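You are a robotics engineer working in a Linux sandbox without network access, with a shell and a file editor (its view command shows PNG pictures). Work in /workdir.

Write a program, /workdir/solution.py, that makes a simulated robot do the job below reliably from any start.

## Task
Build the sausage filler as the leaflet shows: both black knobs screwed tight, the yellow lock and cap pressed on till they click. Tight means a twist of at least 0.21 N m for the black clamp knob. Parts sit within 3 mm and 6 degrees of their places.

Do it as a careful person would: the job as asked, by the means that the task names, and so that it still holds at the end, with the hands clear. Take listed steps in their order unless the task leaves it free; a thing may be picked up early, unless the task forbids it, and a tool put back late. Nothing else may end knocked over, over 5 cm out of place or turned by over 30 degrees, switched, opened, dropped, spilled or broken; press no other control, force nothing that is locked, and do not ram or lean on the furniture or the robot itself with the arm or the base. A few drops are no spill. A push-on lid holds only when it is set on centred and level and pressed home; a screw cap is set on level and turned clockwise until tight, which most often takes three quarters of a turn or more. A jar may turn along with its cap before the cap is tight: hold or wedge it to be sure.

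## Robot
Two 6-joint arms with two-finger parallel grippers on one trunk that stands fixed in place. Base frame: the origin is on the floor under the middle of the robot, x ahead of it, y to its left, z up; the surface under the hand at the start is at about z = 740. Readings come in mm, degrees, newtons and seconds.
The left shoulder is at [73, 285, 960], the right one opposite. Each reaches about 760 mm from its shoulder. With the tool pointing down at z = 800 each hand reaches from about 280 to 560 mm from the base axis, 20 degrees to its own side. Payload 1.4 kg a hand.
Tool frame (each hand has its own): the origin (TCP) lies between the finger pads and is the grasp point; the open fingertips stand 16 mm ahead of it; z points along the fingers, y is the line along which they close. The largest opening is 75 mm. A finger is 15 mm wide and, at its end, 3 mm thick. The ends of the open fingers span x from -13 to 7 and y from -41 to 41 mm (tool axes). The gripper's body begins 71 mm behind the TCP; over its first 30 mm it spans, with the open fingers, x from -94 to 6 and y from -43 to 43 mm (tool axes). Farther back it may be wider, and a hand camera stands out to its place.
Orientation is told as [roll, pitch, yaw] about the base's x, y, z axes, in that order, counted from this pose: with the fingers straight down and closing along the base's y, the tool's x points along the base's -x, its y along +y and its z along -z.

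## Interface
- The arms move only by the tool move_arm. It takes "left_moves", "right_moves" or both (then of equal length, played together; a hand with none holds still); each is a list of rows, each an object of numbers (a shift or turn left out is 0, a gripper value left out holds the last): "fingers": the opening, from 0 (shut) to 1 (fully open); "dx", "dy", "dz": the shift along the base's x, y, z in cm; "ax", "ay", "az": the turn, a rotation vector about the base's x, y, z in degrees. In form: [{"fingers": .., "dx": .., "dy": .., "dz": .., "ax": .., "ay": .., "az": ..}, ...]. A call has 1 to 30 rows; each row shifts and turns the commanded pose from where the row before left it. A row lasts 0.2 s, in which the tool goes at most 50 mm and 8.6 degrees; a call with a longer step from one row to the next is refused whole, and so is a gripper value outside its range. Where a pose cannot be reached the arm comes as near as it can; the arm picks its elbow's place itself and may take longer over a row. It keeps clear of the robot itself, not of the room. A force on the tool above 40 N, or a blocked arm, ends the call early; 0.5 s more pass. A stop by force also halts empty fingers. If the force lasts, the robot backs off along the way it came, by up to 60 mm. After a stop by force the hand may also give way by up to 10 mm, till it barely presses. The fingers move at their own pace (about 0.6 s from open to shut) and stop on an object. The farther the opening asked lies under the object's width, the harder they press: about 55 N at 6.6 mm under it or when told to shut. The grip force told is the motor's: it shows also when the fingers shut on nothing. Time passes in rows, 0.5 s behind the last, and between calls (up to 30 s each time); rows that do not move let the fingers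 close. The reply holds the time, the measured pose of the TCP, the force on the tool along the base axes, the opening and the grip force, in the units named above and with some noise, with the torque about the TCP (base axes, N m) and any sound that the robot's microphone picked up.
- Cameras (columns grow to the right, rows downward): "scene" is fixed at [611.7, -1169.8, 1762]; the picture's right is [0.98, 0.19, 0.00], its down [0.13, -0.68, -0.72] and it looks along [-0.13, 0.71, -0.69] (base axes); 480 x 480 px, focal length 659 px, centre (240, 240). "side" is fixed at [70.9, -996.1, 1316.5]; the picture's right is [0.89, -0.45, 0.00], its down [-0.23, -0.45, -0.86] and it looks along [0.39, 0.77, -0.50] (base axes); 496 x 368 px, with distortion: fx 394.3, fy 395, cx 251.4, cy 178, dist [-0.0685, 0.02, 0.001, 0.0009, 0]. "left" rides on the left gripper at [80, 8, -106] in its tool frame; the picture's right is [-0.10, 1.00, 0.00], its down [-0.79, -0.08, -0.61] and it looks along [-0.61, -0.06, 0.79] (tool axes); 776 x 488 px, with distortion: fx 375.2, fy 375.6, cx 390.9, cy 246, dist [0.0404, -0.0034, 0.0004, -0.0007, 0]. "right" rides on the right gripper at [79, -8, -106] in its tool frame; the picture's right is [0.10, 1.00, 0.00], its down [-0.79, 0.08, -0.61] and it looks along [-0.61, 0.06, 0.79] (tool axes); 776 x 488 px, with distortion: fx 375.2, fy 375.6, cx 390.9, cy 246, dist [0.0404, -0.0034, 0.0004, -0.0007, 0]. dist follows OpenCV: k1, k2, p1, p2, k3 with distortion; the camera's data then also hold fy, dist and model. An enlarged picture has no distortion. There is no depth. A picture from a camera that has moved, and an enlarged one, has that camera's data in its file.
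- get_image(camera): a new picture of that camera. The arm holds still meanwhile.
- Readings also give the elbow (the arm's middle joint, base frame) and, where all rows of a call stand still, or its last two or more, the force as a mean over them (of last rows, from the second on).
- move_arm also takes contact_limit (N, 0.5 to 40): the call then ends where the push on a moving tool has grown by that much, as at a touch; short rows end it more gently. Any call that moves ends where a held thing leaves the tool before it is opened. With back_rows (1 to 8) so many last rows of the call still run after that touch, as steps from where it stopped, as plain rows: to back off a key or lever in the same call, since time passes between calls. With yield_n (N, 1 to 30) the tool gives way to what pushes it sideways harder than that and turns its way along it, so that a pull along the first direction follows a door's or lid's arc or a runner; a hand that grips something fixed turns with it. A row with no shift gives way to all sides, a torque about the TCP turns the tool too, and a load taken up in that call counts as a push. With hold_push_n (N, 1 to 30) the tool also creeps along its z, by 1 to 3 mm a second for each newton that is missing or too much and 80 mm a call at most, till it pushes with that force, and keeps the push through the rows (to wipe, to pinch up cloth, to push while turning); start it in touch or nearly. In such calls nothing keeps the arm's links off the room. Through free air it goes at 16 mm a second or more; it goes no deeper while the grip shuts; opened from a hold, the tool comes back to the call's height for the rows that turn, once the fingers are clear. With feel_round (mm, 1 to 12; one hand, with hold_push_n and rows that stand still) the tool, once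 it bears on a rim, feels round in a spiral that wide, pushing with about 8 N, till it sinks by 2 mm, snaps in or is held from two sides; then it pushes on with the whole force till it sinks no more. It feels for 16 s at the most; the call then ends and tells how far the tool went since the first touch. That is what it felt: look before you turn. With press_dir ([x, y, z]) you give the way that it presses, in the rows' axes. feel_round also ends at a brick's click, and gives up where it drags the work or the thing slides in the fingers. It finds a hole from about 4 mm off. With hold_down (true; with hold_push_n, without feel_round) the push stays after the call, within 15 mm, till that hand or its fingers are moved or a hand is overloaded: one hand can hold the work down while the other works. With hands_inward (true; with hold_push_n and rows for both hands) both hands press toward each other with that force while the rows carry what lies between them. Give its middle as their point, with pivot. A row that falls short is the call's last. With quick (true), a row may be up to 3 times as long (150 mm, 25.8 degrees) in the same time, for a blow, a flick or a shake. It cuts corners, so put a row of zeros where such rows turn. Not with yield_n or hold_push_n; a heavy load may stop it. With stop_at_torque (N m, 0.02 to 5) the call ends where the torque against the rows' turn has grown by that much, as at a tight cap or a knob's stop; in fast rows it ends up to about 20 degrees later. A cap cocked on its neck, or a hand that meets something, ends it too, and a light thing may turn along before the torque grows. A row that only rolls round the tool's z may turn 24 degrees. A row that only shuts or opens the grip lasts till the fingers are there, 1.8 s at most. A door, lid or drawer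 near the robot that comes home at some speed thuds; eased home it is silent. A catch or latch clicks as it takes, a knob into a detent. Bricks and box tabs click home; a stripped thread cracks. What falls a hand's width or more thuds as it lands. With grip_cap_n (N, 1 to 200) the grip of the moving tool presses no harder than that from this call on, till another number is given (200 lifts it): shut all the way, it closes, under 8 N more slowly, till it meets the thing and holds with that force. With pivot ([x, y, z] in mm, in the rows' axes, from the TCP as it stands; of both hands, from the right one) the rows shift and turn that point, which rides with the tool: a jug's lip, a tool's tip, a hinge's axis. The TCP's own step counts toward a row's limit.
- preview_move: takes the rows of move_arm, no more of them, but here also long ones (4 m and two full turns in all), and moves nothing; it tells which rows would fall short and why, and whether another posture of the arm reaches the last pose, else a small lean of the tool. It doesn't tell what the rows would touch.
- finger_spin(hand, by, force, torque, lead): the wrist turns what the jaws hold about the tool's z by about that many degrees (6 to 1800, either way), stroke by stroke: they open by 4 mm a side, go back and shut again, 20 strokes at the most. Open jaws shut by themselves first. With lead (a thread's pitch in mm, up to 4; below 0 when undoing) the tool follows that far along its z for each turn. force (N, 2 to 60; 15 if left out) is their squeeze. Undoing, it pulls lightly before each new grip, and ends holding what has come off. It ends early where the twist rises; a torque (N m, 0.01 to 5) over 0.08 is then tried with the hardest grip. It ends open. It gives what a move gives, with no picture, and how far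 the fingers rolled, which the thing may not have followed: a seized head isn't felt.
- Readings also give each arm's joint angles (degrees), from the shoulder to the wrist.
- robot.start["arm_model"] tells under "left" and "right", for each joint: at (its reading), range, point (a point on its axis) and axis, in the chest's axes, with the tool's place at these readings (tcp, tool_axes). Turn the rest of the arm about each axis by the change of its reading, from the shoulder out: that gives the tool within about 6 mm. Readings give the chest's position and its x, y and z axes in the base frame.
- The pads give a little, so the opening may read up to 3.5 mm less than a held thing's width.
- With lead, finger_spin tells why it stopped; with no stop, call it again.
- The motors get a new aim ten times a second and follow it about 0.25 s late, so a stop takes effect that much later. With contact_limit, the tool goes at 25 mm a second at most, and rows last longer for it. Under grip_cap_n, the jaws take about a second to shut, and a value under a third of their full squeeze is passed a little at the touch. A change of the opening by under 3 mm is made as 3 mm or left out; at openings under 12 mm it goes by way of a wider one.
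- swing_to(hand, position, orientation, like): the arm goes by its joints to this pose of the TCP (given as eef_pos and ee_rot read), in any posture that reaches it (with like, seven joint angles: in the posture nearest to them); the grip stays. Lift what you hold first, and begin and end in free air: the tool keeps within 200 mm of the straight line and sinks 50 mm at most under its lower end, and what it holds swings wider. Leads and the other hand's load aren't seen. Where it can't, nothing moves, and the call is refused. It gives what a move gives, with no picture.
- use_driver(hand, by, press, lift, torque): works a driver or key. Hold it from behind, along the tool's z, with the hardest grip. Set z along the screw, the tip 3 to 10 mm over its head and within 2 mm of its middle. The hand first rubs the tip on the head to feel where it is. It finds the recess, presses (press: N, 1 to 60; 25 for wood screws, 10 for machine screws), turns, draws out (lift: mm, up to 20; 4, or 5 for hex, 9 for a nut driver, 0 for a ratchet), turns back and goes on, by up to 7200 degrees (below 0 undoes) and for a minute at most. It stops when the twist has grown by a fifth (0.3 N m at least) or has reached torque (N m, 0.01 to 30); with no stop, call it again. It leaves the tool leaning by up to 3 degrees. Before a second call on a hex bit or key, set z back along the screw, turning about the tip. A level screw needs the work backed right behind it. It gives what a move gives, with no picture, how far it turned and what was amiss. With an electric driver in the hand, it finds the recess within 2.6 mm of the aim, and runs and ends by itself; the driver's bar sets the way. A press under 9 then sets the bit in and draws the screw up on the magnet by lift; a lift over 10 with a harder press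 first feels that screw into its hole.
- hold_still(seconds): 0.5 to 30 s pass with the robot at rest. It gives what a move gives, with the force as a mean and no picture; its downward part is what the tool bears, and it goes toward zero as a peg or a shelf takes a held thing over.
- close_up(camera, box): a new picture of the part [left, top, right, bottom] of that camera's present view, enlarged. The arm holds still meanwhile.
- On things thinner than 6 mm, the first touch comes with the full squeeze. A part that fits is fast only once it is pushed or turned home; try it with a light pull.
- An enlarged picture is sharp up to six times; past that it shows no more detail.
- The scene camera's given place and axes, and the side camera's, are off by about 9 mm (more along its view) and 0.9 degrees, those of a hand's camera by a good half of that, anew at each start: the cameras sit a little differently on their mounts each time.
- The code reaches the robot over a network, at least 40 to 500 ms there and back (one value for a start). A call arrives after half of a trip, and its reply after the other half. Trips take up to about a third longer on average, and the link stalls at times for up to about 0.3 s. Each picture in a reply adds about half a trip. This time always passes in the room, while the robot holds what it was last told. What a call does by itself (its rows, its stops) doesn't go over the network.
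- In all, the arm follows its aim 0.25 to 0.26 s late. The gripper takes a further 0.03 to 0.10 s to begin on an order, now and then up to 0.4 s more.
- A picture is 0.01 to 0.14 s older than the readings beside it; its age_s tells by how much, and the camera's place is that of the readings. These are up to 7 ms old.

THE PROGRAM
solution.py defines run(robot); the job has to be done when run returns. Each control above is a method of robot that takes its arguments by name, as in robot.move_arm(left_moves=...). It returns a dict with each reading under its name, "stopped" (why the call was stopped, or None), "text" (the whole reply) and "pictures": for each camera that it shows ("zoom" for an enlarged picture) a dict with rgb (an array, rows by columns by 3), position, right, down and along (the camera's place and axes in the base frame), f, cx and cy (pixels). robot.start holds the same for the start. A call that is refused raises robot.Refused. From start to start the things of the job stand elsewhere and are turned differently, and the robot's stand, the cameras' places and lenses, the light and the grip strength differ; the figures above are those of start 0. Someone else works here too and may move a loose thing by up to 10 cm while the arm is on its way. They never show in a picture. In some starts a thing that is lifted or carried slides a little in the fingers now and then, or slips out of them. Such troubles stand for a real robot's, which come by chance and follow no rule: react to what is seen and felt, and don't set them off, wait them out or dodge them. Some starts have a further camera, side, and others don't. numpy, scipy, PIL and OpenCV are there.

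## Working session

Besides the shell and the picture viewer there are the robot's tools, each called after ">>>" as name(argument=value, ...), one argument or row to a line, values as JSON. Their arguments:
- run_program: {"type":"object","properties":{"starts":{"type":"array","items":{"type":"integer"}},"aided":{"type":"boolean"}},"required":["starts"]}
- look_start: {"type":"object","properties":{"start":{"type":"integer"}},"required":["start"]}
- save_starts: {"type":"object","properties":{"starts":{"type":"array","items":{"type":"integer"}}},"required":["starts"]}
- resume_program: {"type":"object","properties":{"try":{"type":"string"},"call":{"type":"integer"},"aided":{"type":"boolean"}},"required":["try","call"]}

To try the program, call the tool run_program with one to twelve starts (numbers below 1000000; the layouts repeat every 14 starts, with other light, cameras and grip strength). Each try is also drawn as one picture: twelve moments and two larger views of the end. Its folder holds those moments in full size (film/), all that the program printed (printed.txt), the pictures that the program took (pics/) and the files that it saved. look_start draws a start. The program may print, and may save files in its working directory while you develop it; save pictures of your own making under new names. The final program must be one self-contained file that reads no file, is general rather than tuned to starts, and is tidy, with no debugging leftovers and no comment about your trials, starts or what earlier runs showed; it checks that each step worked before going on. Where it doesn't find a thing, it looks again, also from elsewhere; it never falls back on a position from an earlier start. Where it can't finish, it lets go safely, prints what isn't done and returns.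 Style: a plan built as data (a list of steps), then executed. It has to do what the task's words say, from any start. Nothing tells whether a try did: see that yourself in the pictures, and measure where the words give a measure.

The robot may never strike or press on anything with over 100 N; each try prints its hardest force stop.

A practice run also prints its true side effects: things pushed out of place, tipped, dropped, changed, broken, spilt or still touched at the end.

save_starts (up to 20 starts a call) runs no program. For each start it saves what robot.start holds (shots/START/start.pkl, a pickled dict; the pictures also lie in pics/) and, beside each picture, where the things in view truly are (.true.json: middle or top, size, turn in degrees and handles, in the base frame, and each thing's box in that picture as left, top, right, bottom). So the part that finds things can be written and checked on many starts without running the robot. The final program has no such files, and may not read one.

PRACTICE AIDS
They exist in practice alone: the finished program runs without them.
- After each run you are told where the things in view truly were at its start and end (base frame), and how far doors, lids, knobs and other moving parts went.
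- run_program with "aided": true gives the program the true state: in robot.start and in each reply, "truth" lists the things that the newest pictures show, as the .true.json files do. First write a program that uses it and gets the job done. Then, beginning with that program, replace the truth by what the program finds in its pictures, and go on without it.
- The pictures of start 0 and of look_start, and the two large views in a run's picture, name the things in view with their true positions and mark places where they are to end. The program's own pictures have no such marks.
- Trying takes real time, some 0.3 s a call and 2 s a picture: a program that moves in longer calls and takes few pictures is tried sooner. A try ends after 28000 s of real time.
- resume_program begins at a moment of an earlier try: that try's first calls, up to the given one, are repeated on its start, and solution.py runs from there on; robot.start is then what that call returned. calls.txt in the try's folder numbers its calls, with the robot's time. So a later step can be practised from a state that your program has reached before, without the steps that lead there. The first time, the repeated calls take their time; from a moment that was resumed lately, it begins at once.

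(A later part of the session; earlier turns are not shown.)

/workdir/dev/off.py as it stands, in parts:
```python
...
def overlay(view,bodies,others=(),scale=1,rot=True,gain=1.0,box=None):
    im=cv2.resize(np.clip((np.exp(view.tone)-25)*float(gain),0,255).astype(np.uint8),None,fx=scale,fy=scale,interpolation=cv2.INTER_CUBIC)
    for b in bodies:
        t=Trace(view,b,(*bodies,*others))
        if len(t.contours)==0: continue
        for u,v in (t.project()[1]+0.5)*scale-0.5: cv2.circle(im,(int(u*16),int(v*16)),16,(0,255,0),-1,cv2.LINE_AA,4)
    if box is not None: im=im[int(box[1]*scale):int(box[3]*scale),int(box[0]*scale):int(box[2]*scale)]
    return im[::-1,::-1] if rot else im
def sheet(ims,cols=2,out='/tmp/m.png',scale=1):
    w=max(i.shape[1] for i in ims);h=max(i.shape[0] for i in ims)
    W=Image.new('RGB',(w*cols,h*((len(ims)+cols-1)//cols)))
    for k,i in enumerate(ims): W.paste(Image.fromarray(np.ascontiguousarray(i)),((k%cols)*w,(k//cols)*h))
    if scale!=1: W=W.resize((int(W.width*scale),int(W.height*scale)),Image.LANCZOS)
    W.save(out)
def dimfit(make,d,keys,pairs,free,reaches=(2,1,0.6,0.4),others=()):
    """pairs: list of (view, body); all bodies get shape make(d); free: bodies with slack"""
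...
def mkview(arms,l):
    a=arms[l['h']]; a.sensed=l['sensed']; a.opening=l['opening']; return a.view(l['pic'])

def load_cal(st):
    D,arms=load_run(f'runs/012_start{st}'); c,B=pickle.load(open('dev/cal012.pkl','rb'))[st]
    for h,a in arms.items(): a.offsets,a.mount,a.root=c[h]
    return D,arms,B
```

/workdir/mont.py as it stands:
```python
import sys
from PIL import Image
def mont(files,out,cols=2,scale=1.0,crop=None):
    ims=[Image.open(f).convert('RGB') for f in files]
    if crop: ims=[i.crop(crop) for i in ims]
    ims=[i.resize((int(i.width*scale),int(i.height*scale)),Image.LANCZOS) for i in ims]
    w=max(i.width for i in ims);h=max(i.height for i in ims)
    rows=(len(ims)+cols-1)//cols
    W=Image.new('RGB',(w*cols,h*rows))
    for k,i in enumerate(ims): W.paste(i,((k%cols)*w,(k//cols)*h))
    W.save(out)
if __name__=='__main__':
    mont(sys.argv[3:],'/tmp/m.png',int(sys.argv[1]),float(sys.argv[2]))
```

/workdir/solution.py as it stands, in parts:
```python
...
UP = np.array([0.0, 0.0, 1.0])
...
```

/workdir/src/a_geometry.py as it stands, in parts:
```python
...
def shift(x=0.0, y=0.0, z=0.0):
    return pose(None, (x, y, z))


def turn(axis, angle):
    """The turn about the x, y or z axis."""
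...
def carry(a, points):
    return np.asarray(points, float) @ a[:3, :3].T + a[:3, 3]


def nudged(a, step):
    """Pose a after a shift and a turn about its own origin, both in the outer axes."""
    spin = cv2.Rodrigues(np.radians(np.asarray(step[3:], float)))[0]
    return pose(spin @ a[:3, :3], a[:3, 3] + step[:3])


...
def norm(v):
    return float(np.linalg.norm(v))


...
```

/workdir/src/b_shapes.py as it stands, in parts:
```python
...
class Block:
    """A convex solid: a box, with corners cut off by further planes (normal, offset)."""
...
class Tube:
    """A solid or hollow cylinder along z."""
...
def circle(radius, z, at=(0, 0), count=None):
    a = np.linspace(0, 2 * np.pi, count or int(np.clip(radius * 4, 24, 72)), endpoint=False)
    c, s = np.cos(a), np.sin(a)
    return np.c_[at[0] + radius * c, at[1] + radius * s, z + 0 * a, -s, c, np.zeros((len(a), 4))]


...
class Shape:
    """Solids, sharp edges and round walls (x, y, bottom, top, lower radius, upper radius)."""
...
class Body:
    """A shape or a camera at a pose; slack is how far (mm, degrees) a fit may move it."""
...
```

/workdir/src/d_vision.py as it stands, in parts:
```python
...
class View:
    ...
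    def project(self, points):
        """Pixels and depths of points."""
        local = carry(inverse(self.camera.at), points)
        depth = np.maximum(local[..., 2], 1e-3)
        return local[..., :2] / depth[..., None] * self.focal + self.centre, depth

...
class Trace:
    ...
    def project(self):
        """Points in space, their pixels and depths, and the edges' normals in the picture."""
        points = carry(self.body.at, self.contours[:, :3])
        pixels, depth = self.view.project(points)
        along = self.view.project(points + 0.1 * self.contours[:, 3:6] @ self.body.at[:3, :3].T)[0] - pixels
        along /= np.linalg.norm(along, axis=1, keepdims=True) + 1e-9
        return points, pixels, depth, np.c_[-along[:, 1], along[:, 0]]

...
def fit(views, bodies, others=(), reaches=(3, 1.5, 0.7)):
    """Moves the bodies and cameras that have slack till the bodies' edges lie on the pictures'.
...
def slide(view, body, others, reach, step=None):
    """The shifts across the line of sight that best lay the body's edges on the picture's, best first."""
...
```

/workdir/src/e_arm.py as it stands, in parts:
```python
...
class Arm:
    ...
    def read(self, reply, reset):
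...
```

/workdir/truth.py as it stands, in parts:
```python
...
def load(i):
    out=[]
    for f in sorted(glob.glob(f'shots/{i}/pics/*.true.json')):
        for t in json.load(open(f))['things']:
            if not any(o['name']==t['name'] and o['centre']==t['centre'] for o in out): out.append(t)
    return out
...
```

View /tmp/m.png

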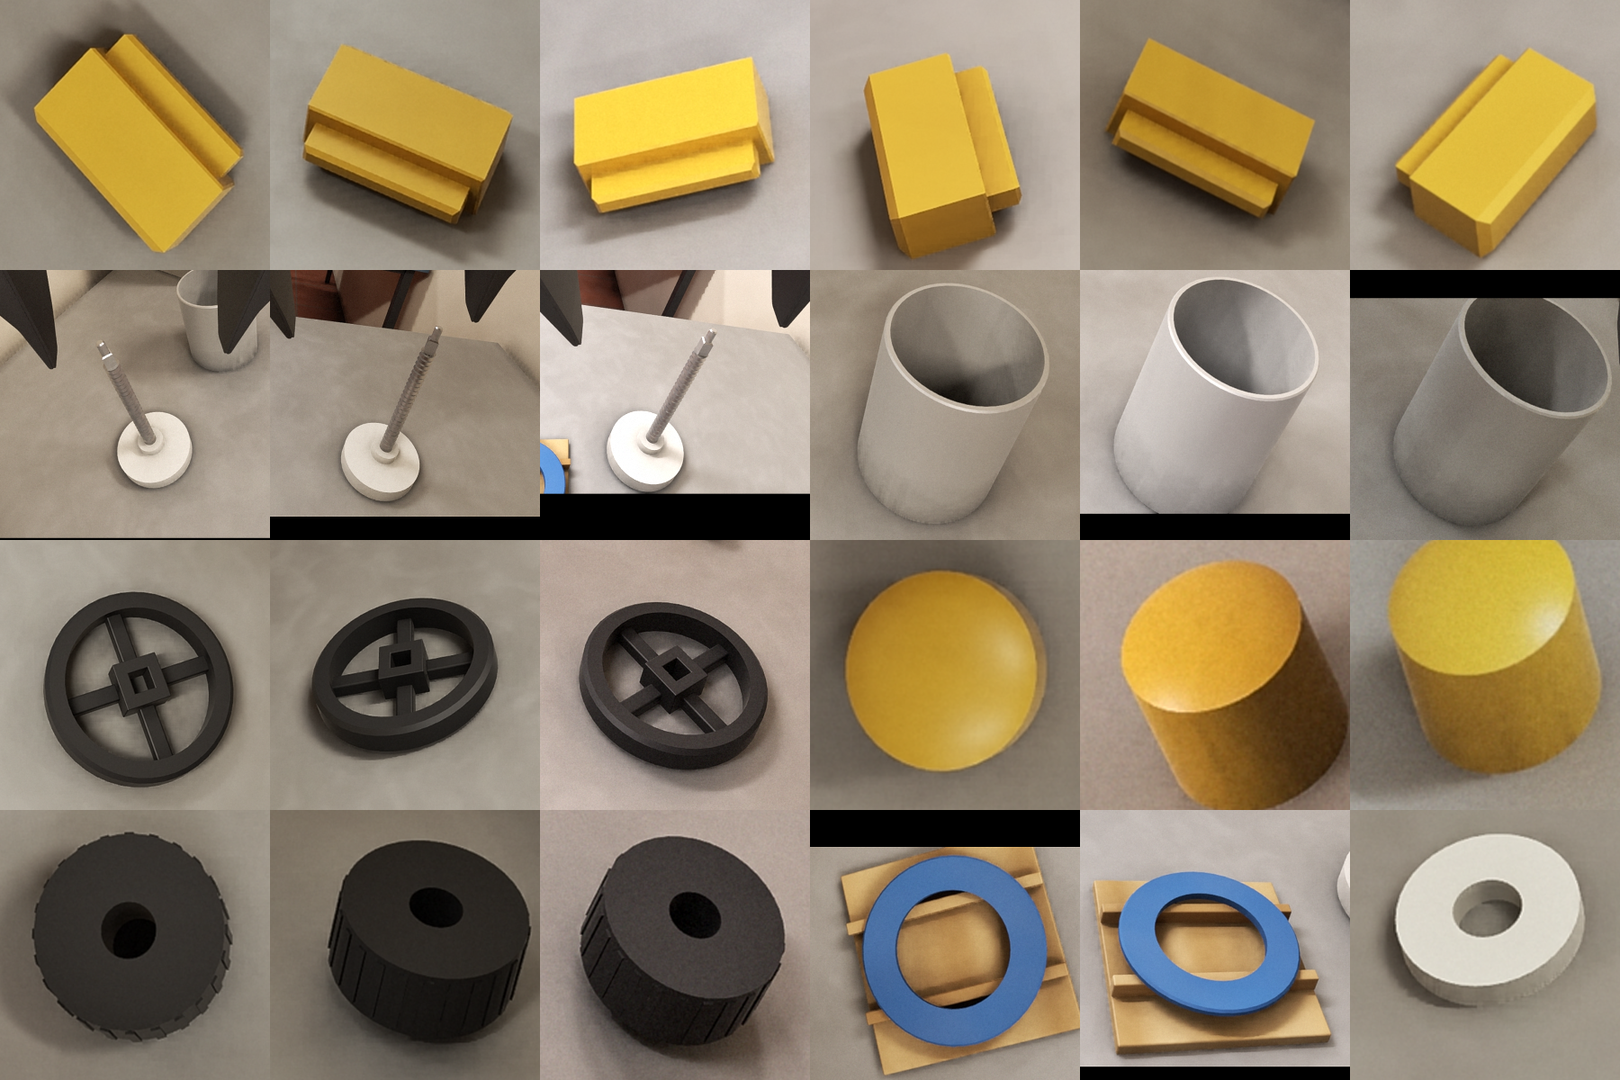

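```bash
cd /workdir && export OMP_NUM_THREADS=1 OPENBLAS_NUM_THREADS=1 && cat > dev/dims.py <<'EOF'
exec(open('dev/off.py').read())
def sq(x,y,z,n=8):
    c=[(x,y,z),(-x,y,z),(-x,-y,z),(x,-y,z)]
    return np.vstack([line(a,b,n) for a,b in zip(c,c[1:]+c[:1])])
def posts(x,y,z0,z1,n=6): return np.vstack([line((a*x,b*y,z0),(a*x,b*y,z1),n) for a in (1,-1) for b in (1,-1)])
def C(r,z,n=48,at=(0,0)): return circle(r,z,at,n)
_line=line
def line(a,b,count=None,facing=(0,0,0)): return _line(a,b,count or 10,facing)
M={}
def nozzle(d):
    return Shape([Block((-d['a']+.3,-d['b']+.3,0.6),(d['a']-.3,d['b']-.3,d['t']-.6)),Tube(d['r1']-.2,d['t'],d['z1']),Tube(d['r2']-.2,d['t'],d['L']),Tube((d['r2']+d['r1'])/2-.2,d['t'],(d['z1']+d['z2'])/2)],
      [sq(d['a'],d['b'],d['c']),sq(d['a'],d['b'],d['t']-d['c']),C(d['r2'],d['L'],24),C(d['r3'],d['L'],24)],
      [(0,0,d['t'],d['z1'],d['r1'],d['r1']),(0,0,d['z1'],d['z2'],d['r1'],d['r2']),(0,0,d['z2'],d['L'],d['r2'],d['r2'])])
M['filling nozzle']=(nozzle,dict(a=18,b=18,t=5,c=.6,r1=10.5,r2=7.5,r3=6,z1=30,z2=60,L=90),[turn('x',s*90)@shift(z=-45) for s in (1,-1)],'a b t c r1 r2 r3 z1 z2 L')
def lock(d):
    x,y,h,c=d['x'],d['y'],d['h'],d['c']; tx,ty,tl,tc,o=d['tx'],d['ty'],d['tl'],d['tc'],d['o']
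    return Shape([Block((-x+.2,-y+.2,.2),(x-.2,y-.2,h-c)),Block((-x+c,-y+c,.2),(x-c,y-c,h-.1)),Block((-tx+.2,o-ty+.2,-tl+tc),(tx-.2,o+ty-.2,0))],
      [sq(x,y,0),sq(x,y,h-c),sq(x-c,y-c,h),posts(x,y,0,h-c),sq(tx,ty,-tl+tc)+np.r_[0,o,np.zeros(7)],sq(tx-tc,ty-tc,-tl)+np.r_[0,o,np.zeros(7)],posts(tx,ty,-tl+tc,0,4)+np.r_[0,o,np.zeros(7)]])
M['yellow nozzle lock']=(lock,dict(x=20,y=6.5,h=20,c=1.5,tx=18,ty=2.5,tl=7,tc=1,o=0),[turn('z',a)@turn('x',s*90)@shift(z=-6.5) for s in (1,-1) for a in (0,90)],'x y h c tx ty tl tc o')
def piston(d):
    return Shape([Tube(d['r']-.1,0,d['h']),Tube(d['rb']-.1,0,d['hb']),Tube(d['rs']-.5,0,d['z1']),Block((-d['s']+.2,-d['s']+.2,0),(d['s']-.2,d['s']-.2,d['z2'])),Tube(d['rp']-.1,0,d['top'])],
      [C(d['r'],d['h']),C(d['r'],d['h0']),C(d['rb'],d['hb'],24),sq(d['s'],d['s'],d['z2'],4),posts(d['s'],d['s'],d['z1'],d['z2'],4),C(d['rp'],d['top'],12)],
      [(0,0,d['hb']+3,d['z1']-3,d['rs'],d['rs']),(0,0,d['z2'],d['top'],d['rp'],d['rp'])])
M['piston']=(piston,dict(r=41,h=14,h0=1,rb=12,hb=24,rs=6.2,z1=155,s=4.7,z2=168,rp=3.5,top=179),[shift(z=-89.5)],'r h h0 rb hb rs z1 s z2 rp top')
def barrel(d):
    return Shape([Tube(d['r']-.1,0,d['h']-d['c'],d['ri']+.1),Tube(d['rt']-.1,0,d['h'],d['ri']+.1)],[C(d['r'],d['h']-d['c'],72),C(d['rt'],d['h'],72),C(d['ri'],d['h'],72),C(d['r'],d['c0'],72)],[(0,0,3,d['h']-3,d['r'],d['r'])])
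M['filler barrel']=(barrel,dict(r=45,rt=43.8,ri=42,h=110,c=1.2,c0=1),[shift(z=-55)],'r rt ri h c c0')
def wheel(d):
    h=d['h'];sp=[]
    for k in range(4):
        R=turn('z',90*k)[:3,:3]
        sp+=[line(R@(d['a'],s*d['w'],d['zs']),R@(d['ri'],s*d['w'],d['zs'])) for s in (1,-1)]
    return Shape([Tube(d['r']-.1,0,h-d['c'],d['ri']+.1),Tube(d['rt']-.1,0,h,d['ri']+.1),Block((-d['a']+.1,-d['a']+.1,0),(d['a']-.1,d['a']-.1,d['hh']-.1))],
     [C(d['r'],h-d['c']),C(d['rt'],h),C(d['ri'],h),C(d['r'],d['c0']),C(d['ri'],d['c1']),sq(d['a'],d['a'],d['hh']),sq(d['b'],d['b'],d['hh']),*sp])
M['hand wheel']=(wheel,dict(r=45,rt=42,ri=35,h=14,c=2.5,c0=1,c1=0,a=10.5,b=5.2,hh=14,w=3.5,zs=9),[shift(z=-7)],'r rt ri h c c0 c1 a b hh w zs')
def cap(d): return Shape([Tube(d['r']-.1,0,d['h'])],[C(d['r'],0),C(d['r'],d['h'])],[(0,0,0,d['h'],d['r'],d['r'])])
M['yellow spindle cap']=(cap,dict(r=9,h=15.5),[shift(z=-8)],'r h')
def knob(d): return Shape([Tube(d['r']-.1,d['z0'],d['h'])],[C(d['r'],d['z0']),C(d['r'],d['h']),C(d['ri'],d['h'],24)],[(0,0,d['z0'],d['h'],d['rw'],d['rw'])])
M['black clamp knob']=(knob,dict(r=15,rw=15.2,z0=3,h=17,ri=4.3),[shift(z=-8.3)],'r rw z0 h ri')
def ringy(d): return Shape([Tube(d['r']-.1,0,d['h'],d['ri']+.1)],[C(d['r'],0),C(d['r'],d['h']),C(d['ri'],d['h']),C(d['ri'],0)])
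M['blue sealing ring']=(ringy,dict(r=45,ri=29,h=4),[shift(z=-2)],'r ri h')
M['nylon washer']=(ringy,dict(r=12,ri=4.5,h=4),[shift(z=-2)],'r ri h')
def bridge(d):
    x,y,h=d['x'],d['y'],d['h']
    return Shape([Block((-x+.1,-y+.1,0),(x-.1,y-.1,h-.1))],[sq(x,y,d['z0'],20),sq(x,y,h,20),posts(x,y,0,h,4),C(d['rc'],h,24),C(d['rh'],h,24,(d['hx'],0)),C(d['rh'],h,24,(-d['hx'],0))])
M['red bridge']=(bridge,dict(x=88,y=22,h=10,z0=0,rc=7,rh=4.75,hx=72),[shift(z=-5)],'x y h rc rh hx')
L=[]
for st in (0,1,2,5,6,7,10,12):
    D,arms,B=load_cal(st); L+=[(st,arms,l) for l in D['log'] if l['kind']=='part' and l['truth']['name'] in sys.argv[1:]]
for name in sys.argv[1:]:
    make,d,stances,keys=M[name]; G={}
    for st,arms,l in L:
        if l['truth']['name']==name and (l['truth']['tilt'] in (0,7,90)): G.setdefault((st,tuple(l['truth']['centre'])),[]).append((mkview(arms,l),l['truth']))
    pairs=[]; free=[]
    for key,vs in list(G.items())[:8]:
        t=vs[0][1]; best=None
        for S in stances:
            at=shift(*t['centre'])@turn('z',t['yaw'])@S
            if name=='filling nozzle':
                ax=np.cross(at[:3,2],UP); at=nudged(shift(*t['centre']),np.r_[0,0,0,-7*ax])@turn('z',t['yaw'])@S
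            cams=[v.camera.at for v,_ in vs]; b=Body(make(d),at,None); sc=0
            for v,_ in vs:
                v.camera=Body(None,v.camera.at,(1.5,1.5,.7,.25,.25,.25)); v.camera.at=shift(*-slide(v,b,[],7)[0])@v.camera.at
            b.slack=(.5,.5,.4,.3,.3,1.5); s=fit([v for v,_ in vs],[b],reaches=(2,1,.7))[0]
            if best is None or s[0]>best[0]: best=(s[0],b,[v.camera for v,_ in vs])
            for (v,_),c in zip(vs,cams): v.camera=Body(None,c)
        print(key,round(best[0],2),end='; ')
        if best[0]<0.3: continue
        free.append(best[1])
        for (v,_),c in zip(vs,best[2]): v.camera=c; pairs.append((v,best[1])); free.append(c)
    print()
    shp=make(d); 
    class Keep(Body):
        pass
    dimfit(make,d,keys.split(),pairs,free,reaches=(2,1.2,.7,.5))
    ims=[]
    for v,b in pairs[:8]:
        (u,w),dd=v.project(b.middle); h=b.shape.reach*v.focal[0]/dd; k=190/h
        im=overlay(v,[b],scale=k,rot=False,gain=2 if 'wheel' in name or 'knob' in name else 1); Mx=np.array([[-1,0,190+u*k],[0,-1,190+w*k]]); ims.append(cv2.warpAffine(im,Mx,(380,380)))
    sheet(ims[:4] ,4,out='/tmp/dim_%s.png'%name.split()[-1])
    print(name,'support',[round(fit([v],[Body(b.shape,b.at)],reaches=(.7,))[0][0],2) for v,b in pairs])
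EOF
(time python3 dev/dims.py 'filling nozzle' 'yellow nozzle lock' 'piston' 'red bridge') > /tmp/d1.txt 2>&1 &
(time python3 dev/dims.py 'filler barrel' 'hand wheel' 'yellow spindle cap' 'black clamp knob' 'blue sealing ring' 'nylon washer') > /tmp/d2.txt 2>&1; wait; cat /tmp/d1.txt /tmp/d2.txt
```

```text
(0, (523.0, 26.0, 753.0)) 0.72; (1, (362.0, 250.0, 753.0)) 0.62; (5, (397.0, 20.0, 753.0)) 0.73; (6, (304.0, -78.0, 753.0)) 0.62; (7, (627.0, 202.0, 753.0)) 0.7; (10, (671.0, 83.0, 753.0)) 0.68; (12, (713.0, -99.0, 753.0)) 0.7; 
{'a': 17.6, 'b': 17.11, 't': 3.35, 'c': -0.73, 'r1': 10.55, 'r2': 8.13, 'r3': 6.08, 'z1': 18.12, 'z2': 71.23, 'L': 89.3} rms px 0.38
filling nozzle support [0.83, 0.81, 0.85, 0.84, 0.87, 0.87, 0.78, 0.83, 0.85, 0.81, 0.85, 0.85, 0.81, 0.85]
(0, (297.0, -84.0, 746.0)) 0.82; (1, (385.0, 143.0, 746.0)) 0.77; (2, (379.0, 97.0, 746.0)) 0.82; (5, (348.0, -65.0, 746.0)) 0.83; (6, (423.0, 220.0, 746.0)) 0.76; (7, (355.0, 19.0, 746.0)) 0.82; (10, (560.0, 158.0, 746.0)) 0.45; (12, (685.0, 146.0, 746.0)) 0.74; 
{'x': 20.06, 'y': 6.42, 'h': 20.06, 'c': 1.99, 'tx': 17.63, 'ty': 2.49, 'tl': 7.08, 'tc': 1.01, 'o': 0.21} rms px 0.47
yellow nozzle lock support [0.85, 0.9, 0.89, 0.89, 0.92, 0.95, 0.92, 0.93, 0.85, 0.91, 0.92, 0.94, 0.82, 0.14, 0.83, 0.93]
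(0, (631.0, 299.0, 829.0)) 0.65; (1, (603.0, 468.0, 829.0)) 0.57; (2, (571.0, 132.0, 829.0)) 0.67; (5, (277.0, 468.0, 829.0)) 0.58; (6, (529.0, 322.0, 829.0)) 0.59; (7, (733.0, 66.0, 829.0)) 0.7; (10, (756.0, 229.0, 829.0)) 0.69; (12, (597.0, 29.0, 829.0)) 0.7; 
{'r': 41.09, 'h': 15.06, 'h0': 1.52, 'rb': 12.24, 'hb': 24.09, 'rs': 6.64, 'z1': 153.1, 's': 4.47, 'z2': 167.87, 'rp': 3.43, 'top': 179.66} rms px 0.29
piston support [0.77, 0.71, 0.73, 0.69, 0.8, 0.73, 0.74, 0.69, 0.66, 0.77, 0.74, 0.73, 0.72, 0.7, 0.8, 0.8]
(0, (580.0, -393.0, 761.0)) 0.79; (1, (690.0, -201.0, 761.0)) 0.8; (2, (438.0, -487.0, 761.0)) 0.81; (5, (605.0, -39.0, 761.0)) 0.84; (6, (572.0, -250.0, 761.0)) 0.78; (7, (552.0, -345.0, 761.0)) 0.77; (10, (636.0, -253.0, 761.0)) 0.82; (12, (564.0, -402.0, 761.0)) 0.83; 
{'x': 88.2, 'y': 21.83, 'h': 9.33, 'rc': 7.64, 'rh': 4.67, 'hx': 72.31} rms px 0.30
red bridge support [0.9, 0.89, 0.87, 0.97, 0.92, 0.95, 0.96, 0.91, 0.96, 0.86, 0.89, 0.92, 0.91, 0.95, 0.91, 0.97]

real	0m56.513s
user	0m55.063s
sys	0m0.433s
(0, (641.0, 125.0, 795.0)) 0.81; (1, (711.0, 269.0, 795.0)) 0.81; (2, (675.0, -46.0, 795.0)) 0.68; (5, (454.0, 382.0, 795.0)) 0.72; (6, (586.0, 172.0, 795.0)) 0.67; (7, (717.0, -98.0, 795.0)) 0.61; (10, (551.0, 248.0, 795.0)) 0.74; (12, (363.0, -158.0, 795.0)) 0.74; 
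{'r': 45.05, 'rt': 44.36, 'ri': 41.93, 'h': 110.13, 'c': 1.18, 'c0': 0.94} rms px 0.31
filler barrel support [0.9, 0.89, 0.91, 0.92, 0.85, 0.78, 0.79, 0.86, 0.77, 0.84, 0.78, 0.73, 0.86, 0.89, 0.88, 0.92]
(0, (402.0, -561.0, 747.0)) 0.58; (1, (462.0, -336.0, 747.0)) 0.6; (2, (297.0, -608.0, 747.0)) 0.59; (5, (612.0, -270.0, 747.0)) 0.56; (6, (369.0, -391.0, 747.0)) 0.56; (7, (512.0, -507.0, 747.0)) 0.52; (10, (610.0, -418.0, 747.0)) 0.54; (12, (363.0, -552.0, 747.0)) 0.56; 
{'r': 44.35, 'rt': 42.41, 'ri': 35.44, 'h': 15.91, 'c': 2.07, 'c0': 3.97, 'c1': 2.31, 'a': 10.79, 'b': 4.92, 'hh': 15.62, 'w': 3.42, 'zs': 9.25} rms px 0.38
hand wheel support [0.88, 0.87, 0.91, 0.92, 0.61, 0.88, 0.86, 0.88, 0.87, 0.85, 0.86, 0.81, 0.86, 0.92, 0.85, 0.89]
(0, (344.0, -153.0, 748.0)) 0.97; (1, (524.0, -224.0, 748.0)) 0.96; (2, (526.0, -366.0, 748.0)) 0.93; (5, (707.0, 66.0, 748.0)) 0.92; (6, (515.0, -463.0, 748.0)) 0.95; (7, (357.0, -314.0, 748.0)) 0.95; (10, (387.0, 41.0, 748.0)) 0.96; (12, (564.0, -283.0, 748.0)) 0.89; 
{'r': 8.99, 'h': 15.02} rms px 0.36
yellow spindle cap support [0.98, 0.98, 1.0, 0.98, 0.98, 0.98, 0.97, 0.97, 0.99, 0.97, 0.98, 0.97, 0.99, 0.97, 0.99, 0.88]
(0, (373.0, -207.0, 748.0)) 0.89; (0, (638.0, -260.0, 748.0)) 0.89; (1, (409.0, -39.0, 748.0)) 0.9; (1, (517.0, -130.0, 748.0)) 0.9; (2, (561.0, -263.0, 748.0)) 0.87; (5, (473.0, 84.0, 748.0)) 0.87; (6, (478.0, -283.0, 748.0)) 0.88; (6, (417.0, -40.0, 748.0)) 0.87; 
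{'r': 14.99, 'rw': 15.3, 'z0': 5.63, 'h': 18.45, 'ri': 4.28} rms px 0.48
black clamp knob support [0.93, 0.96, 0.93, 0.94, 0.94, 0.96, 0.95, 0.96, 0.89, 0.97, 0.92, 0.95, 0.93, 0.97, 0.85, 0.97]
(0, (420.0, 264.0, 756.0)) 0.58; (1, (472.0, 436.0, 756.0)) 0.49; (2, (434.0, 220.0, 756.0)) 0.55; (6, (344.0, 358.0, 756.0)) 0.49; (7, (420.0, 210.0, 756.0)) 0.59; (10, (436.0, 406.0, 756.0)) 0.57; (12, (414.0, 255.0, 756.0)) 0.59; 
{'r': 45.08, 'ri': 28.08, 'h': 3.15} rms px 0.38
blue sealing ring support [0.9, 0.77, 0.87, 0.54, 0.89, 0.54, 0.86, 0.67, 0.86, 0.78, 0.92, 0.75, 0.91, 0.77]
(0, (453.0, -368.0, 742.0)) 0.97; (0, (318.0, -423.0, 742.0)) 0.94; (1, (390.0, -120.0, 742.0)) 0.97; (1, (349.0, -279.0, 742.0)) 0.96; (2, (456.0, -364.0, 742.0)) 0.96; (5, (464.0, -83.0, 742.0)) 0.97; (6, (440.0, -92.0, 742.0)) 0.97; (7, (378.0, -499.0, 742.0)) 0.93; 
{'r': 12.01, 'ri': 4.45, 'h': 3.86} rms px 0.33
nylon washer support [0.97, 0.98, 0.98, 0.95, 0.98, 0.97, 0.98, 0.95, 0.97, 0.98, 0.97, 0.97, 0.97, 0.97, 0.98, 0.93]

real	1m2.783s
user	1m0.688s
sys	0m0.460s
```

```bash
cd /workdir && python3 mont.py 1 1 /tmp/dim_nozzle.png /tmp/dim_lock.png /tmp/dim_wheel.png /tmp/dim_ring.png
```

```text
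(no output)
```

View /tmp/m.png

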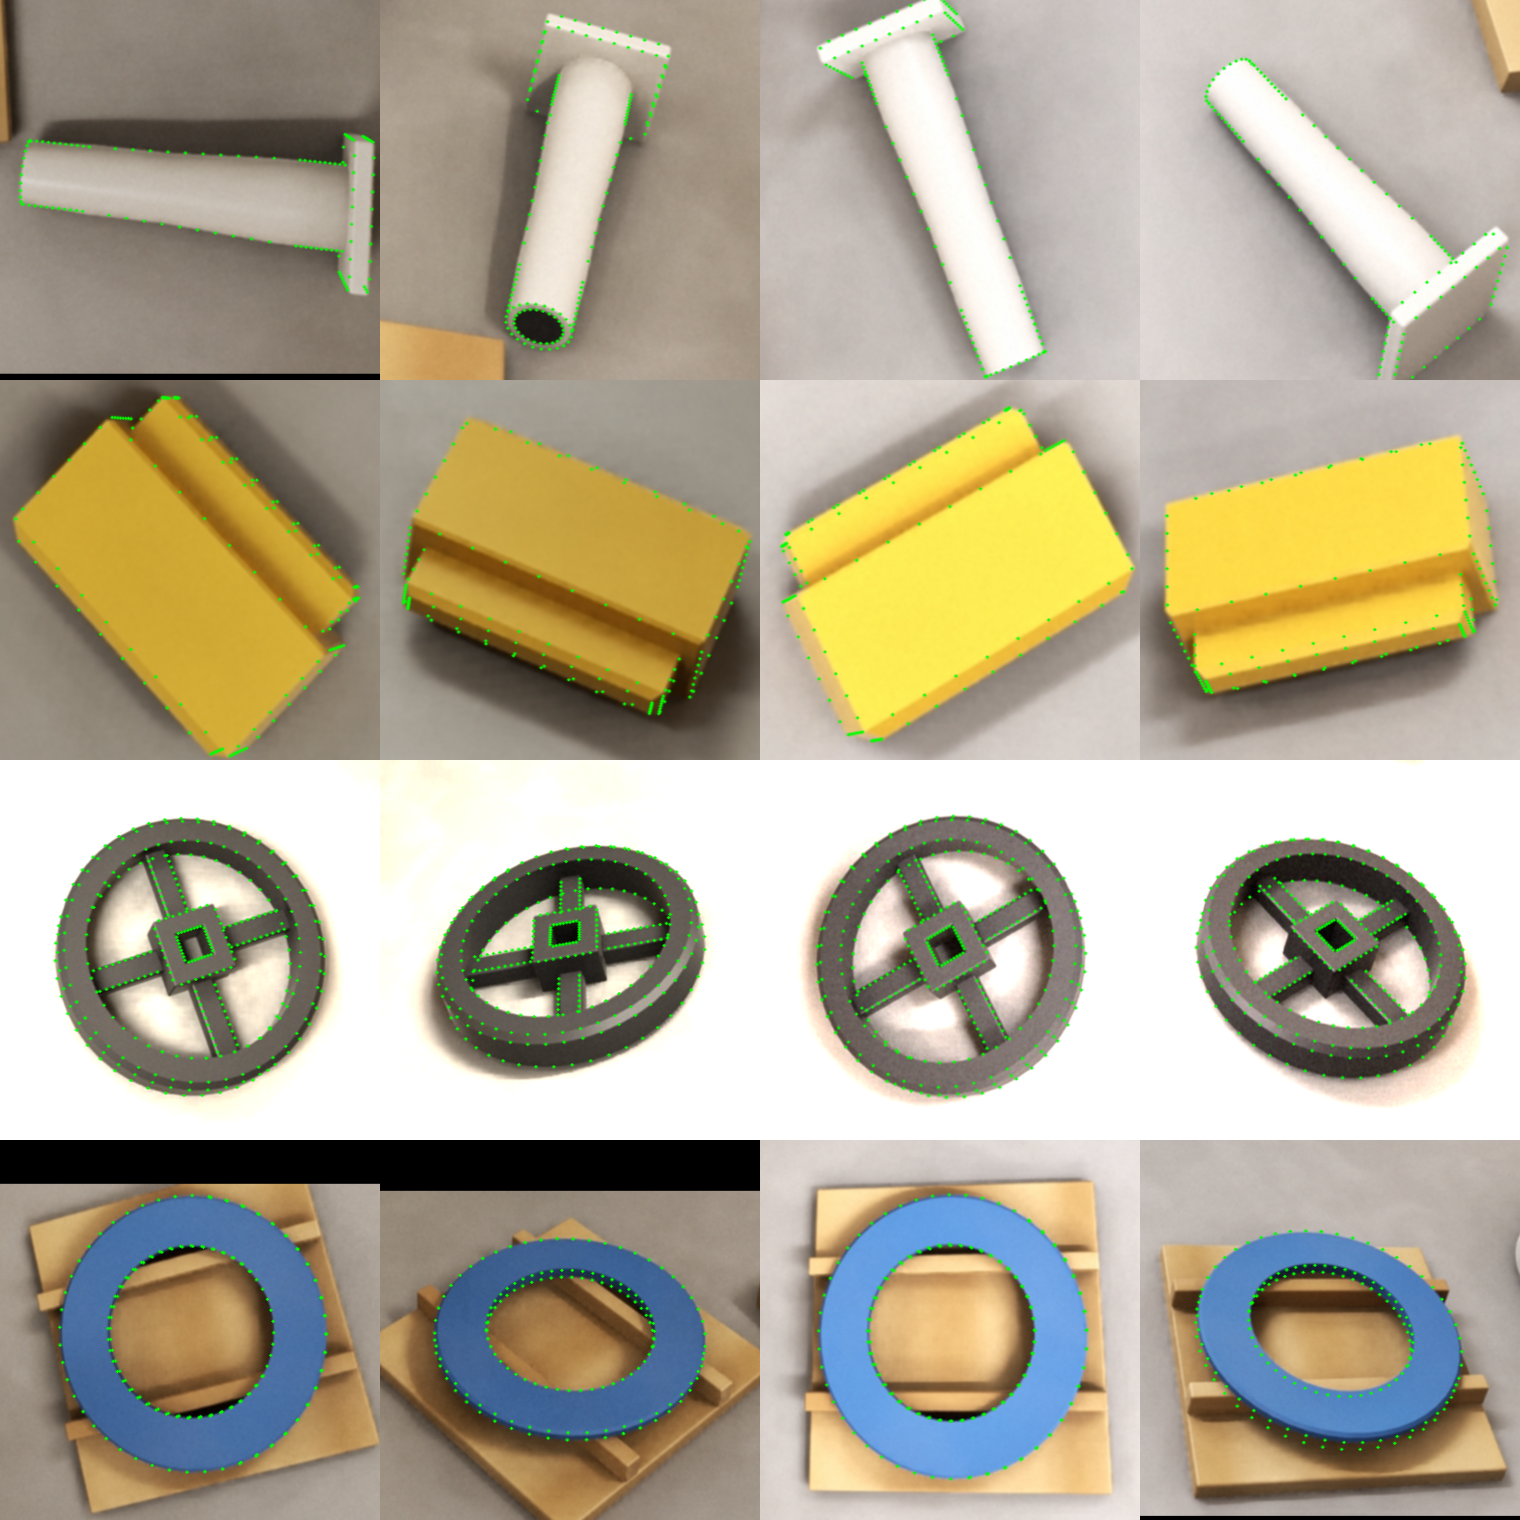

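```bash
cd /workdir && export OMP_NUM_THREADS=1 OPENBLAS_NUM_THREADS=1 && cat > dev/t5.py <<'EOF'
exec(open('dev/off.py').read())
ims=[]; L=[]
for st in (0,1,5,6,7):
    D,arms,B=load_cal(st)
    L+=[(st,arms,l) for l in D['log'] if l['kind']=='part']
def crop(l,u,w,h):
    M=np.array([[-190/h,0,190+u*190/h],[0,-190/h,190+w*190/h]]); im=cv2.warpAffine(l['pic']['rgb'],M,(380,380),flags=cv2.INTER_CUBIC).astype(float)
    lo,hi=np.percentile(im,(1,99.8)); ims.append(np.clip((im-lo)/(hi-lo)*255,0,255).astype(np.uint8))
S=[x for x in L if x[2]['truth']['name']=='filling nozzle']
for i in (0,1,4,5,6,9):
    st,arms,l=S[i]; v=mkview(arms,l); t=l['truth']; P=carry(shift(*t['centre'])@turn('z',t['yaw']),(0,42,5)); (u,w),d=v.project(P); crop(l,u,w,28*v.focal[0]/d)
S=[x for x in L if x[2]['truth']['name']=='piston']
for i in (0,5):
    st,arms,l=S[i]; v=mkview(arms,l); t=l['truth']; P=np.array(t['centre'])+(0,0,72); (u,w),d=v.project(P); crop(l,u,w,24*v.focal[0]/d)
sheet(ims,4,scale=1)
EOF
python3 dev/t5.py
```

```text
(no output)
```

View /tmp/m.png

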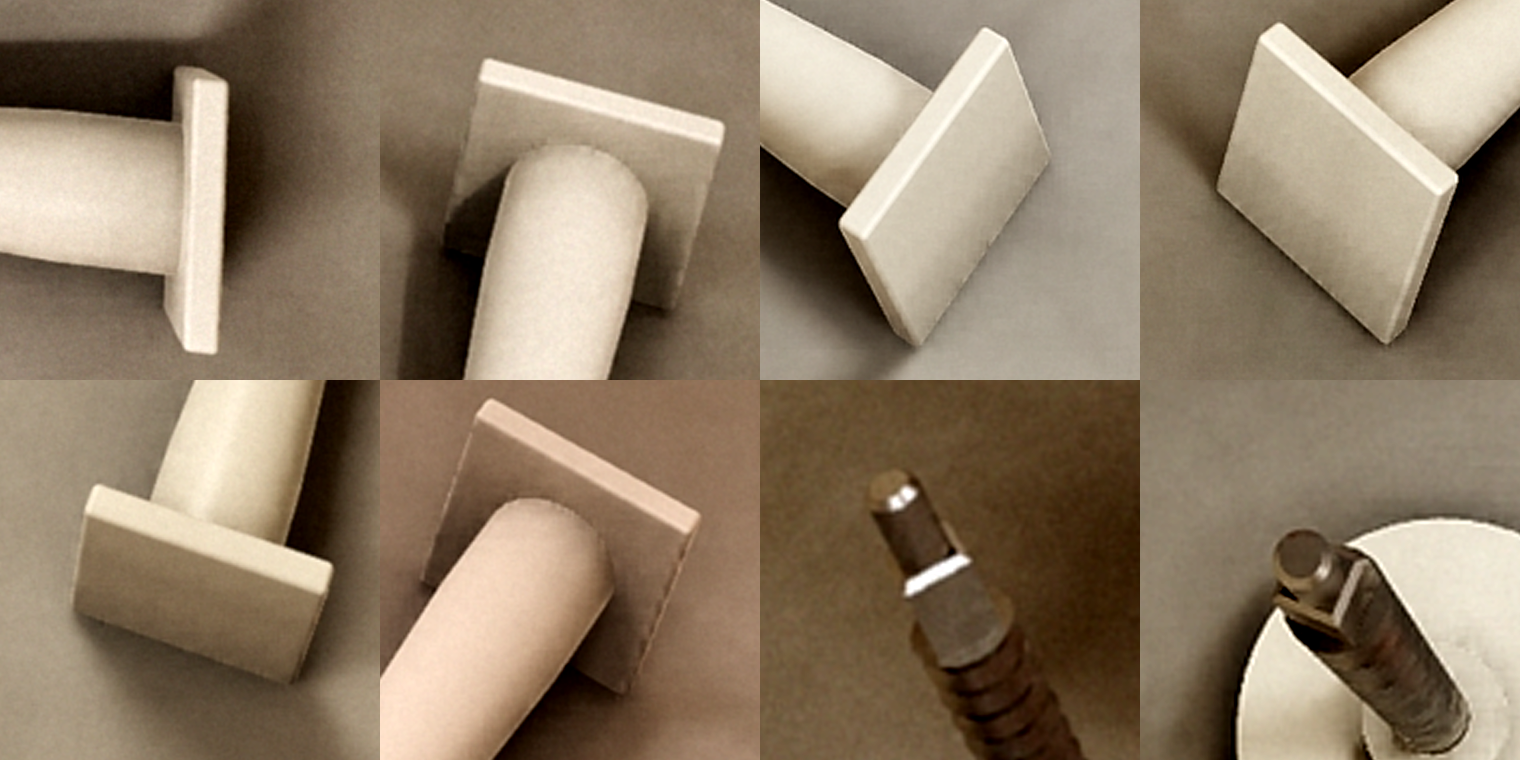

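```bash
cd /workdir && export OMP_NUM_THREADS=1 OPENBLAS_NUM_THREADS=1 && python3 - <<'EOF'
import re
s=open('dev/dims.py').read()
a=s.index('def nozzle'); b=s.index('def lock')
s=s[:a]+'''def nozzle(d):
    a,b,t,k,kz,c=d['a'],d['b'],d['t'],d['k'],d['kz'],d['c']; E=[]
    for z,zz in ((0,kz),(t,t-kz)):
        E+=[line((-a,b,z),(a,b,z)),line((a,b,z),(a,-d['b2']+k,z)),line((-a,b,z),(-a,-d['b2']+k,z)),line((a,-d['b2']+k,z),(-a,-d['b2']+k,z))]
    E+=[line((s*a,b,0),(s*a,b,t),4) for s in (1,-1)]
    return Shape([Block((-a+.2,-b+2,0.2),(a-.2,b-.2,t-.2)),Tube(d['r1']-.2,t,d['z1']),Tube(d['r2']-.2,t,d['L']),Tube((d['r2']+d['r1'])/2-.2,t,(d['z1']+d['z2'])/2)],
      E+[C(d['r2'],d['L'],24),C(d['r3'],d['L'],24)],
      [(0,0,t,d['z1'],d['r1'],d['r1']),(0,0,d['z1'],d['z2'],d['r1'],d['r2']),(0,0,d['z2'],d['L'],d['r2'],d['r2'])])
M['filling nozzle']=(nozzle,dict(a=17.8,b=17.8,b2=18,t=4.8,c=.5,k=1.5,kz=1,r1=10.5,r2=8.1,r3=6.1,z1=20,z2=70,L=90),[turn('x',90)@shift(z=-45),turn('z',180)@turn('x',90)@shift(z=-45)],'a b b2 t r1 r2 r3 z1 z2 L')
'''+s[b:]
a=s.index('def piston'); b=s.index('def barrel')
s=s[:a]+'''def piston(d):
    return Shape([Tube(d['r']-.1,0,d['h']),Tube(d['rb']-.1,0,d['hb']),Tube(d['rs']-.5,0,d['z1']),Block((-d['s']+.2,-d['s']+.2,0),(d['s']-.2,d['s']-.2,d['z2'])),Tube(d['rp']-.1,0,d['top']-1)],
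      [C(d['r'],d['h']),C(d['r'],d['h0']),C(d['rb'],d['hb'],24),sq(d['s'],d['s'],d['z2'],4),sq(d['s']-1,d['s']-1,d['z2']+1,4),posts(d['s'],d['s'],d['z1'],d['z2'],6),C(d['rt'],d['top'],12)],
      [(0,0,d['hb']+3,d['z1']-3,d['rs'],d['rs']),(0,0,d['z2']+1,d['top']-1,d['rp'],d['rp'])])
M['piston']=(piston,dict(r=41,h=15,h0=1.5,rb=12.2,hb=24,rs=6.6,z1=154,s=4.5,z2=168,rp=3.5,rt=2.7,top=179.5),[shift(z=-89.5)],'r h h0 rb hb rs s z2 rp rt top')
'''+s[b:]
open('dev/dims.py','w').write(s)
EOF
python3 dev/dims.py 'filling nozzle' | tail -2 & python3 dev/dims.py piston | tail -2; wait; cat truth.py; python3 - <<'EOF'
import sys; sys.path.insert(0,'/workdir')
import truth
T=truth.load(0)
print(T if not isinstance(T,dict) else list(T.items())[:30])
EOF
```

```text
{'a': 17.73, 'b': 17.35, 'b2': 18.72, 't': 4.77, 'r1': 10.55, 'r2': 8.19, 'r3': 6.08, 'z1': 18.08, 'z2': 73.26, 'L': 89.94} rms px 0.42
filling nozzle support [0.84, 0.83, 0.85, 0.87, 0.9, 0.89, 0.82, 0.86, 0.84, 0.83, 0.87, 0.84, 0.84, 0.87]
{'r': 41.18, 'h': 15.03, 'h0': 1.46, 'rb': 12.56, 'hb': 24.49, 'rs': 6.65, 's': 4.46, 'z2': 167.91, 'rp': 3.45, 'rt': 2.35, 'top': 179.22} rms px 0.30
piston support [0.8, 0.71, 0.7, 0.7, 0.79, 0.77, 0.73, 0.61, 0.73, 0.76, 0.73, 0.73, 0.73, 0.72, 0.81, 0.82]
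import json,glob,pickle
def load(i):
    out=[]
    for f in sorted(glob.glob(f'shots/{i}/pics/*.true.json')):
        for t in json.load(open(f))['things']:
            if not any(o['name']==t['name'] and o['centre']==t['centre'] for o in out): out.append(t)
    return out
if __name__=='__main__':
    A={i:load(i) for i in range(14)}
    names=sorted({t['name'] for a in A.values() for t in a})
    for n in names:
        print(n, {tuple(t['size']) for a in A.values() for t in a if t['name']==n})
        print('   ',' | '.join(f"{i}:"+';'.join("%d,%d,%d y%d t%d"%(*t['centre'],t['yaw'],t['tilt']) for t in A[i] if t['name']==n) for i in range(14)))
    for i in range(14):
        s=pickle.load(open(f'shots/{i}/start.pkl','rb'))
        print(i,s['left_eef_pos'],s['left_ee_rot'],s['right_eef_pos'],s['right_ee_rot'],s['chest position'],list(s['pictures']))
[{'name': 'sausage filler base', 'centre': [525.0, -126.0, 841.0], 'size': [190.0, 130.0, 203.0], 'yaw': -24.0, 'tilt': 0, 'foot_top_z': [740.0, 943.0], 'box': [187, 225, 331, 354]}, {'name': 'filling nozzle', 'centre': [523.0, 26.0, 753.0], 'size': [36.0, 90.0, 36.0], 'yaw': -100.0, 'tilt': 7, 'foot_top_z': [730.0, 776.0], 'box': [367, 252, 398, 325]}, {'name': 'blue sealing ring', 'centre': [420.0, 264.0, 756.0], 'size': [90.0, 90.0, 4.0], 'yaw': -80.0, 'tilt': 0, 'foot_top_z': [754.0, 758.0], 'box': [561, 151, 652, 228]}, {'name': 'filler barrel', 'centre': [641.0, 125.0, 795.0], 'size': [90.0, 90.0, 110.0], 'yaw': 160.0, 'tilt': 0, 'foot_top_z': [740.0, 850.0], 'box': [428, 309, 518, 422]}, {'name': 'piston', 'centre': [631.0, 299.0, 829.0], 'size': [82.0, 82.0, 179.0], 'yaw': 65.0, 'tilt': 0, 'foot_top_z': [740.0, 919.0], 'box': [587, 291, 615, 313]}, {'name': 'red bridge', 'centre': [580.0, -393.0, 761.0], 'size': [176.0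, 44.0, 10.0], 'yaw': -79.0, 'tilt': 0, 'foot_top_z': [756.0, 766.0], 'box': [-12, 336, 126, 400]}, {'name': 'nylon washer', 'centre': [453.0, -368.0, 742.0], 'size': [24.0, 24.0, 4.0], 'yaw': 61.0, 'tilt': 0, 'foot_top_z': [740.0, 744.0], 'box': [-10, 269, 15, 289]}, {'name': 'nylon washer', 'centre': [318.0, -423.0, 742.0], 'size': [24.0, 24.0, 4.0], 'yaw': 117.0, 'tilt': 0, 'foot_top_z': [740.0, 744.0]}, {'name': 'hand wheel', 'centre': [402.0, -561.0, 747.0], 'size': [90.0, 90.0, 14.0], 'yaw': 2.0, 'tilt': 0, 'foot_top_z': [740.0, 754.0]}, {'name': 'yellow nozzle lock', 'centre': [297.0, -84.0, 746.0], 'size': [40.0, 13.0, 27.0], 'yaw': 175.0, 'tilt': 90, 'foot_top_z': [740.0, 753.0], 'box': [206, 74, 253, 131]}, {'name': 'black clamp knob', 'centre': [373.0, -207.0, 748.0], 'size': [30.0, 30.0, 17.0], 'yaw': 1.0, 'tilt': 0, 'foot_top_z': [740.0, 757.0], 'box': [97, 184, 142, 219]}, {'name': 'black clamp knob', 'centre': [638.0, -260.0, 748.0], 'size': [30.0, 30.0, 17.0], 'yaw': -173.0, 'tilt': 0, 'foot_top_z': [740.0, 757.0]}, {'name': 'yellow spindle cap', 'centre': [344.0, -153.0, 748.0], 'size': [18.0, 18.0, 17.0], 'yaw': -119.0, 'tilt': 0, 'foot_top_z': [740.0, 757.0], 'box': [153, 152, 182, 178]}, {'name': 'washer rest', 'centre': [390.0, -290.0, 747.0], 'size': [96.0, 40.0, 14.0], 'yaw': -90.0, 'tilt': 0, 'foot_top_z': [740.0, 754.0], 'box': [-10, 196, 106, 249]}, {'name': 'nozzle rest', 'centre': [430.0, 70.0, 748.0], 'size': [56.0, 90.0, 15.0], 'yaw': -90.0, 'tilt': 0, 'foot_top_z': [740.0, 755.0], 'box': [389, 173, 447, 251]}, {'name': 'lock rest', 'centre': [390.0, 160.0, 746.0], 'size': [60.0, 36.0, 12.0], 'yaw': -90.0, 'tilt': 0, 'foot_top_z': [740.0, 752.0], 'box': [474, 151, 541, 195]}]
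```

```bash
cd /workdir && export OMP_NUM_THREADS=1 OPENBLAS_NUM_THREADS=1 && python3 - <<'EOF'
exec(open('dev/off.py').read())
import truth
names={}
A={}
for i in range(14):
    T=truth.load(i)
    if os.path.exists(f'runs/012_start{i}/log.pkl'):
        for t in pickle.load(open(f'runs/012_start{i}/log.pkl','rb'))['truth']:
            if not any(o['name']==t['name'] and norm(np.subtract(o['centre'],t['centre']))<5 for o in T): T.append(t)
    A[i]=T
    for t in T: names.setdefault(t['name'],[]).append((i,t))
pickle.dump(A,open('dev/layouts.pkl','wb'))
for n,v in names.items():
    print(n,len(v),{tuple(t['size']) for _,t in v})
    if len(v) not in (14,28) or n in ('red bridge','sausage filler base') or 'rest' in n and 'bridge' in n or 'board' in n: print('    ',' | '.join("%d:%d,%d y%d"%(i,*t['centre'][:2],t['yaw']) for i,t in v))
ims=[]
for st in (0,1,5,10):
    D,arms,B=load_cal(st)
    ims+=[l['pic']['rgb'][::-1,::-1] for l in D['log'] if l['kind']=='part' and l['truth']['name']=='red bridge'][1:]
ims+=[np.array(Image.open(f'shots/{i}/pics/000_scene.png').convert('RGB')) for i in (5,10)]
sheet(ims,3,scale=0.66)
EOF
```

```text
sausage filler base 14 {(190.0, 130.0, 203.0)}
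     0:525,-126 y-24 | 1:628,18 y117 | 2:399,-200 y6 | 3:385,-169 y-104 | 4:633,46 y-81 | 5:538,209 y-137 | 6:577,-36 y105 | 7:472,-152 y-169 | 8:532,-52 y114 | 9:637,7 y-83 | 10:514,-11 y89 | 11:414,-232 y-88 | 12:515,-150 y-90 | 13:562,-69 y94
filling nozzle 14 {(36.0, 90.0, 36.0)}
blue sealing ring 14 {(90.0, 90.0, 4.0)}
filler barrel 14 {(90.0, 90.0, 110.0)}
piston 14 {(82.0, 82.0, 179.0)}
red bridge 14 {(176.0, 44.0, 10.0)}
     0:580,-393 y-79 | 1:690,-201 y-94 | 2:438,-487 y-120 | 3:531,-411 y-95 | 4:631,-174 y-72 | 5:605,-39 y-23 | 6:572,-250 y-103 | 7:552,-345 y-91 | 8:503,-338 y-93 | 9:628,-384 y-84 | 10:636,-253 y-92 | 11:426,-445 y-114 | 12:564,-402 y-86 | 13:612,-291 y-95
nylon washer 28 {(24.0, 24.0, 4.0)}
hand wheel 14 {(90.0, 90.0, 14.0)}
yellow nozzle lock 14 {(40.0, 13.0, 27.0)}
black clamp knob 28 {(30.0, 30.0, 17.0)}
yellow spindle cap 14 {(18.0, 18.0, 17.0)}
washer rest 13 {(96.0, 40.0, 14.0)}
     0:390,-290 y-90 | 1:440,-140 y-90 | 2:290,-390 y-90 | 3:340,-340 y-90 | 5:552,-142 y-45 | 6:340,-240 y-90 | 7:440,-340 y-90 | 8:340,-240 y-90 | 9:440,-290 y-90 | 10:390,-190 y-90 | 11:290,-390 y-90 | 12:390,-340 y-90 | 13:440,-240 y-90
nozzle rest 14 {(56.0, 90.0, 15.0)}
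lock rest 14 {(60.0, 36.0, 12.0)}
seal board 9 {(100.0, 100.0, 14.0)}
     0:420,264 y-80 | 1:472,436 y-92 | 2:434,220 y-61 | 4:429,407 y-89 | 5:246,312 y-47 | 6:344,358 y-107 | 7:420,210 y-90 | 10:436,406 y-106 | 12:414,255 y-68
bridge rest 6 {(150.0, 56.0, 16.0)}
     0:580,-393 y-79 | 2:438,-487 y-120 | 5:605,-39 y-23 | 6:572,-250 y-103 | 7:552,-345 y-91 | 12:564,-402 y-86
sausage filler leaflet 1 {(420.0, 193.0, 265.0)}
     12:774,-390 y-104
```

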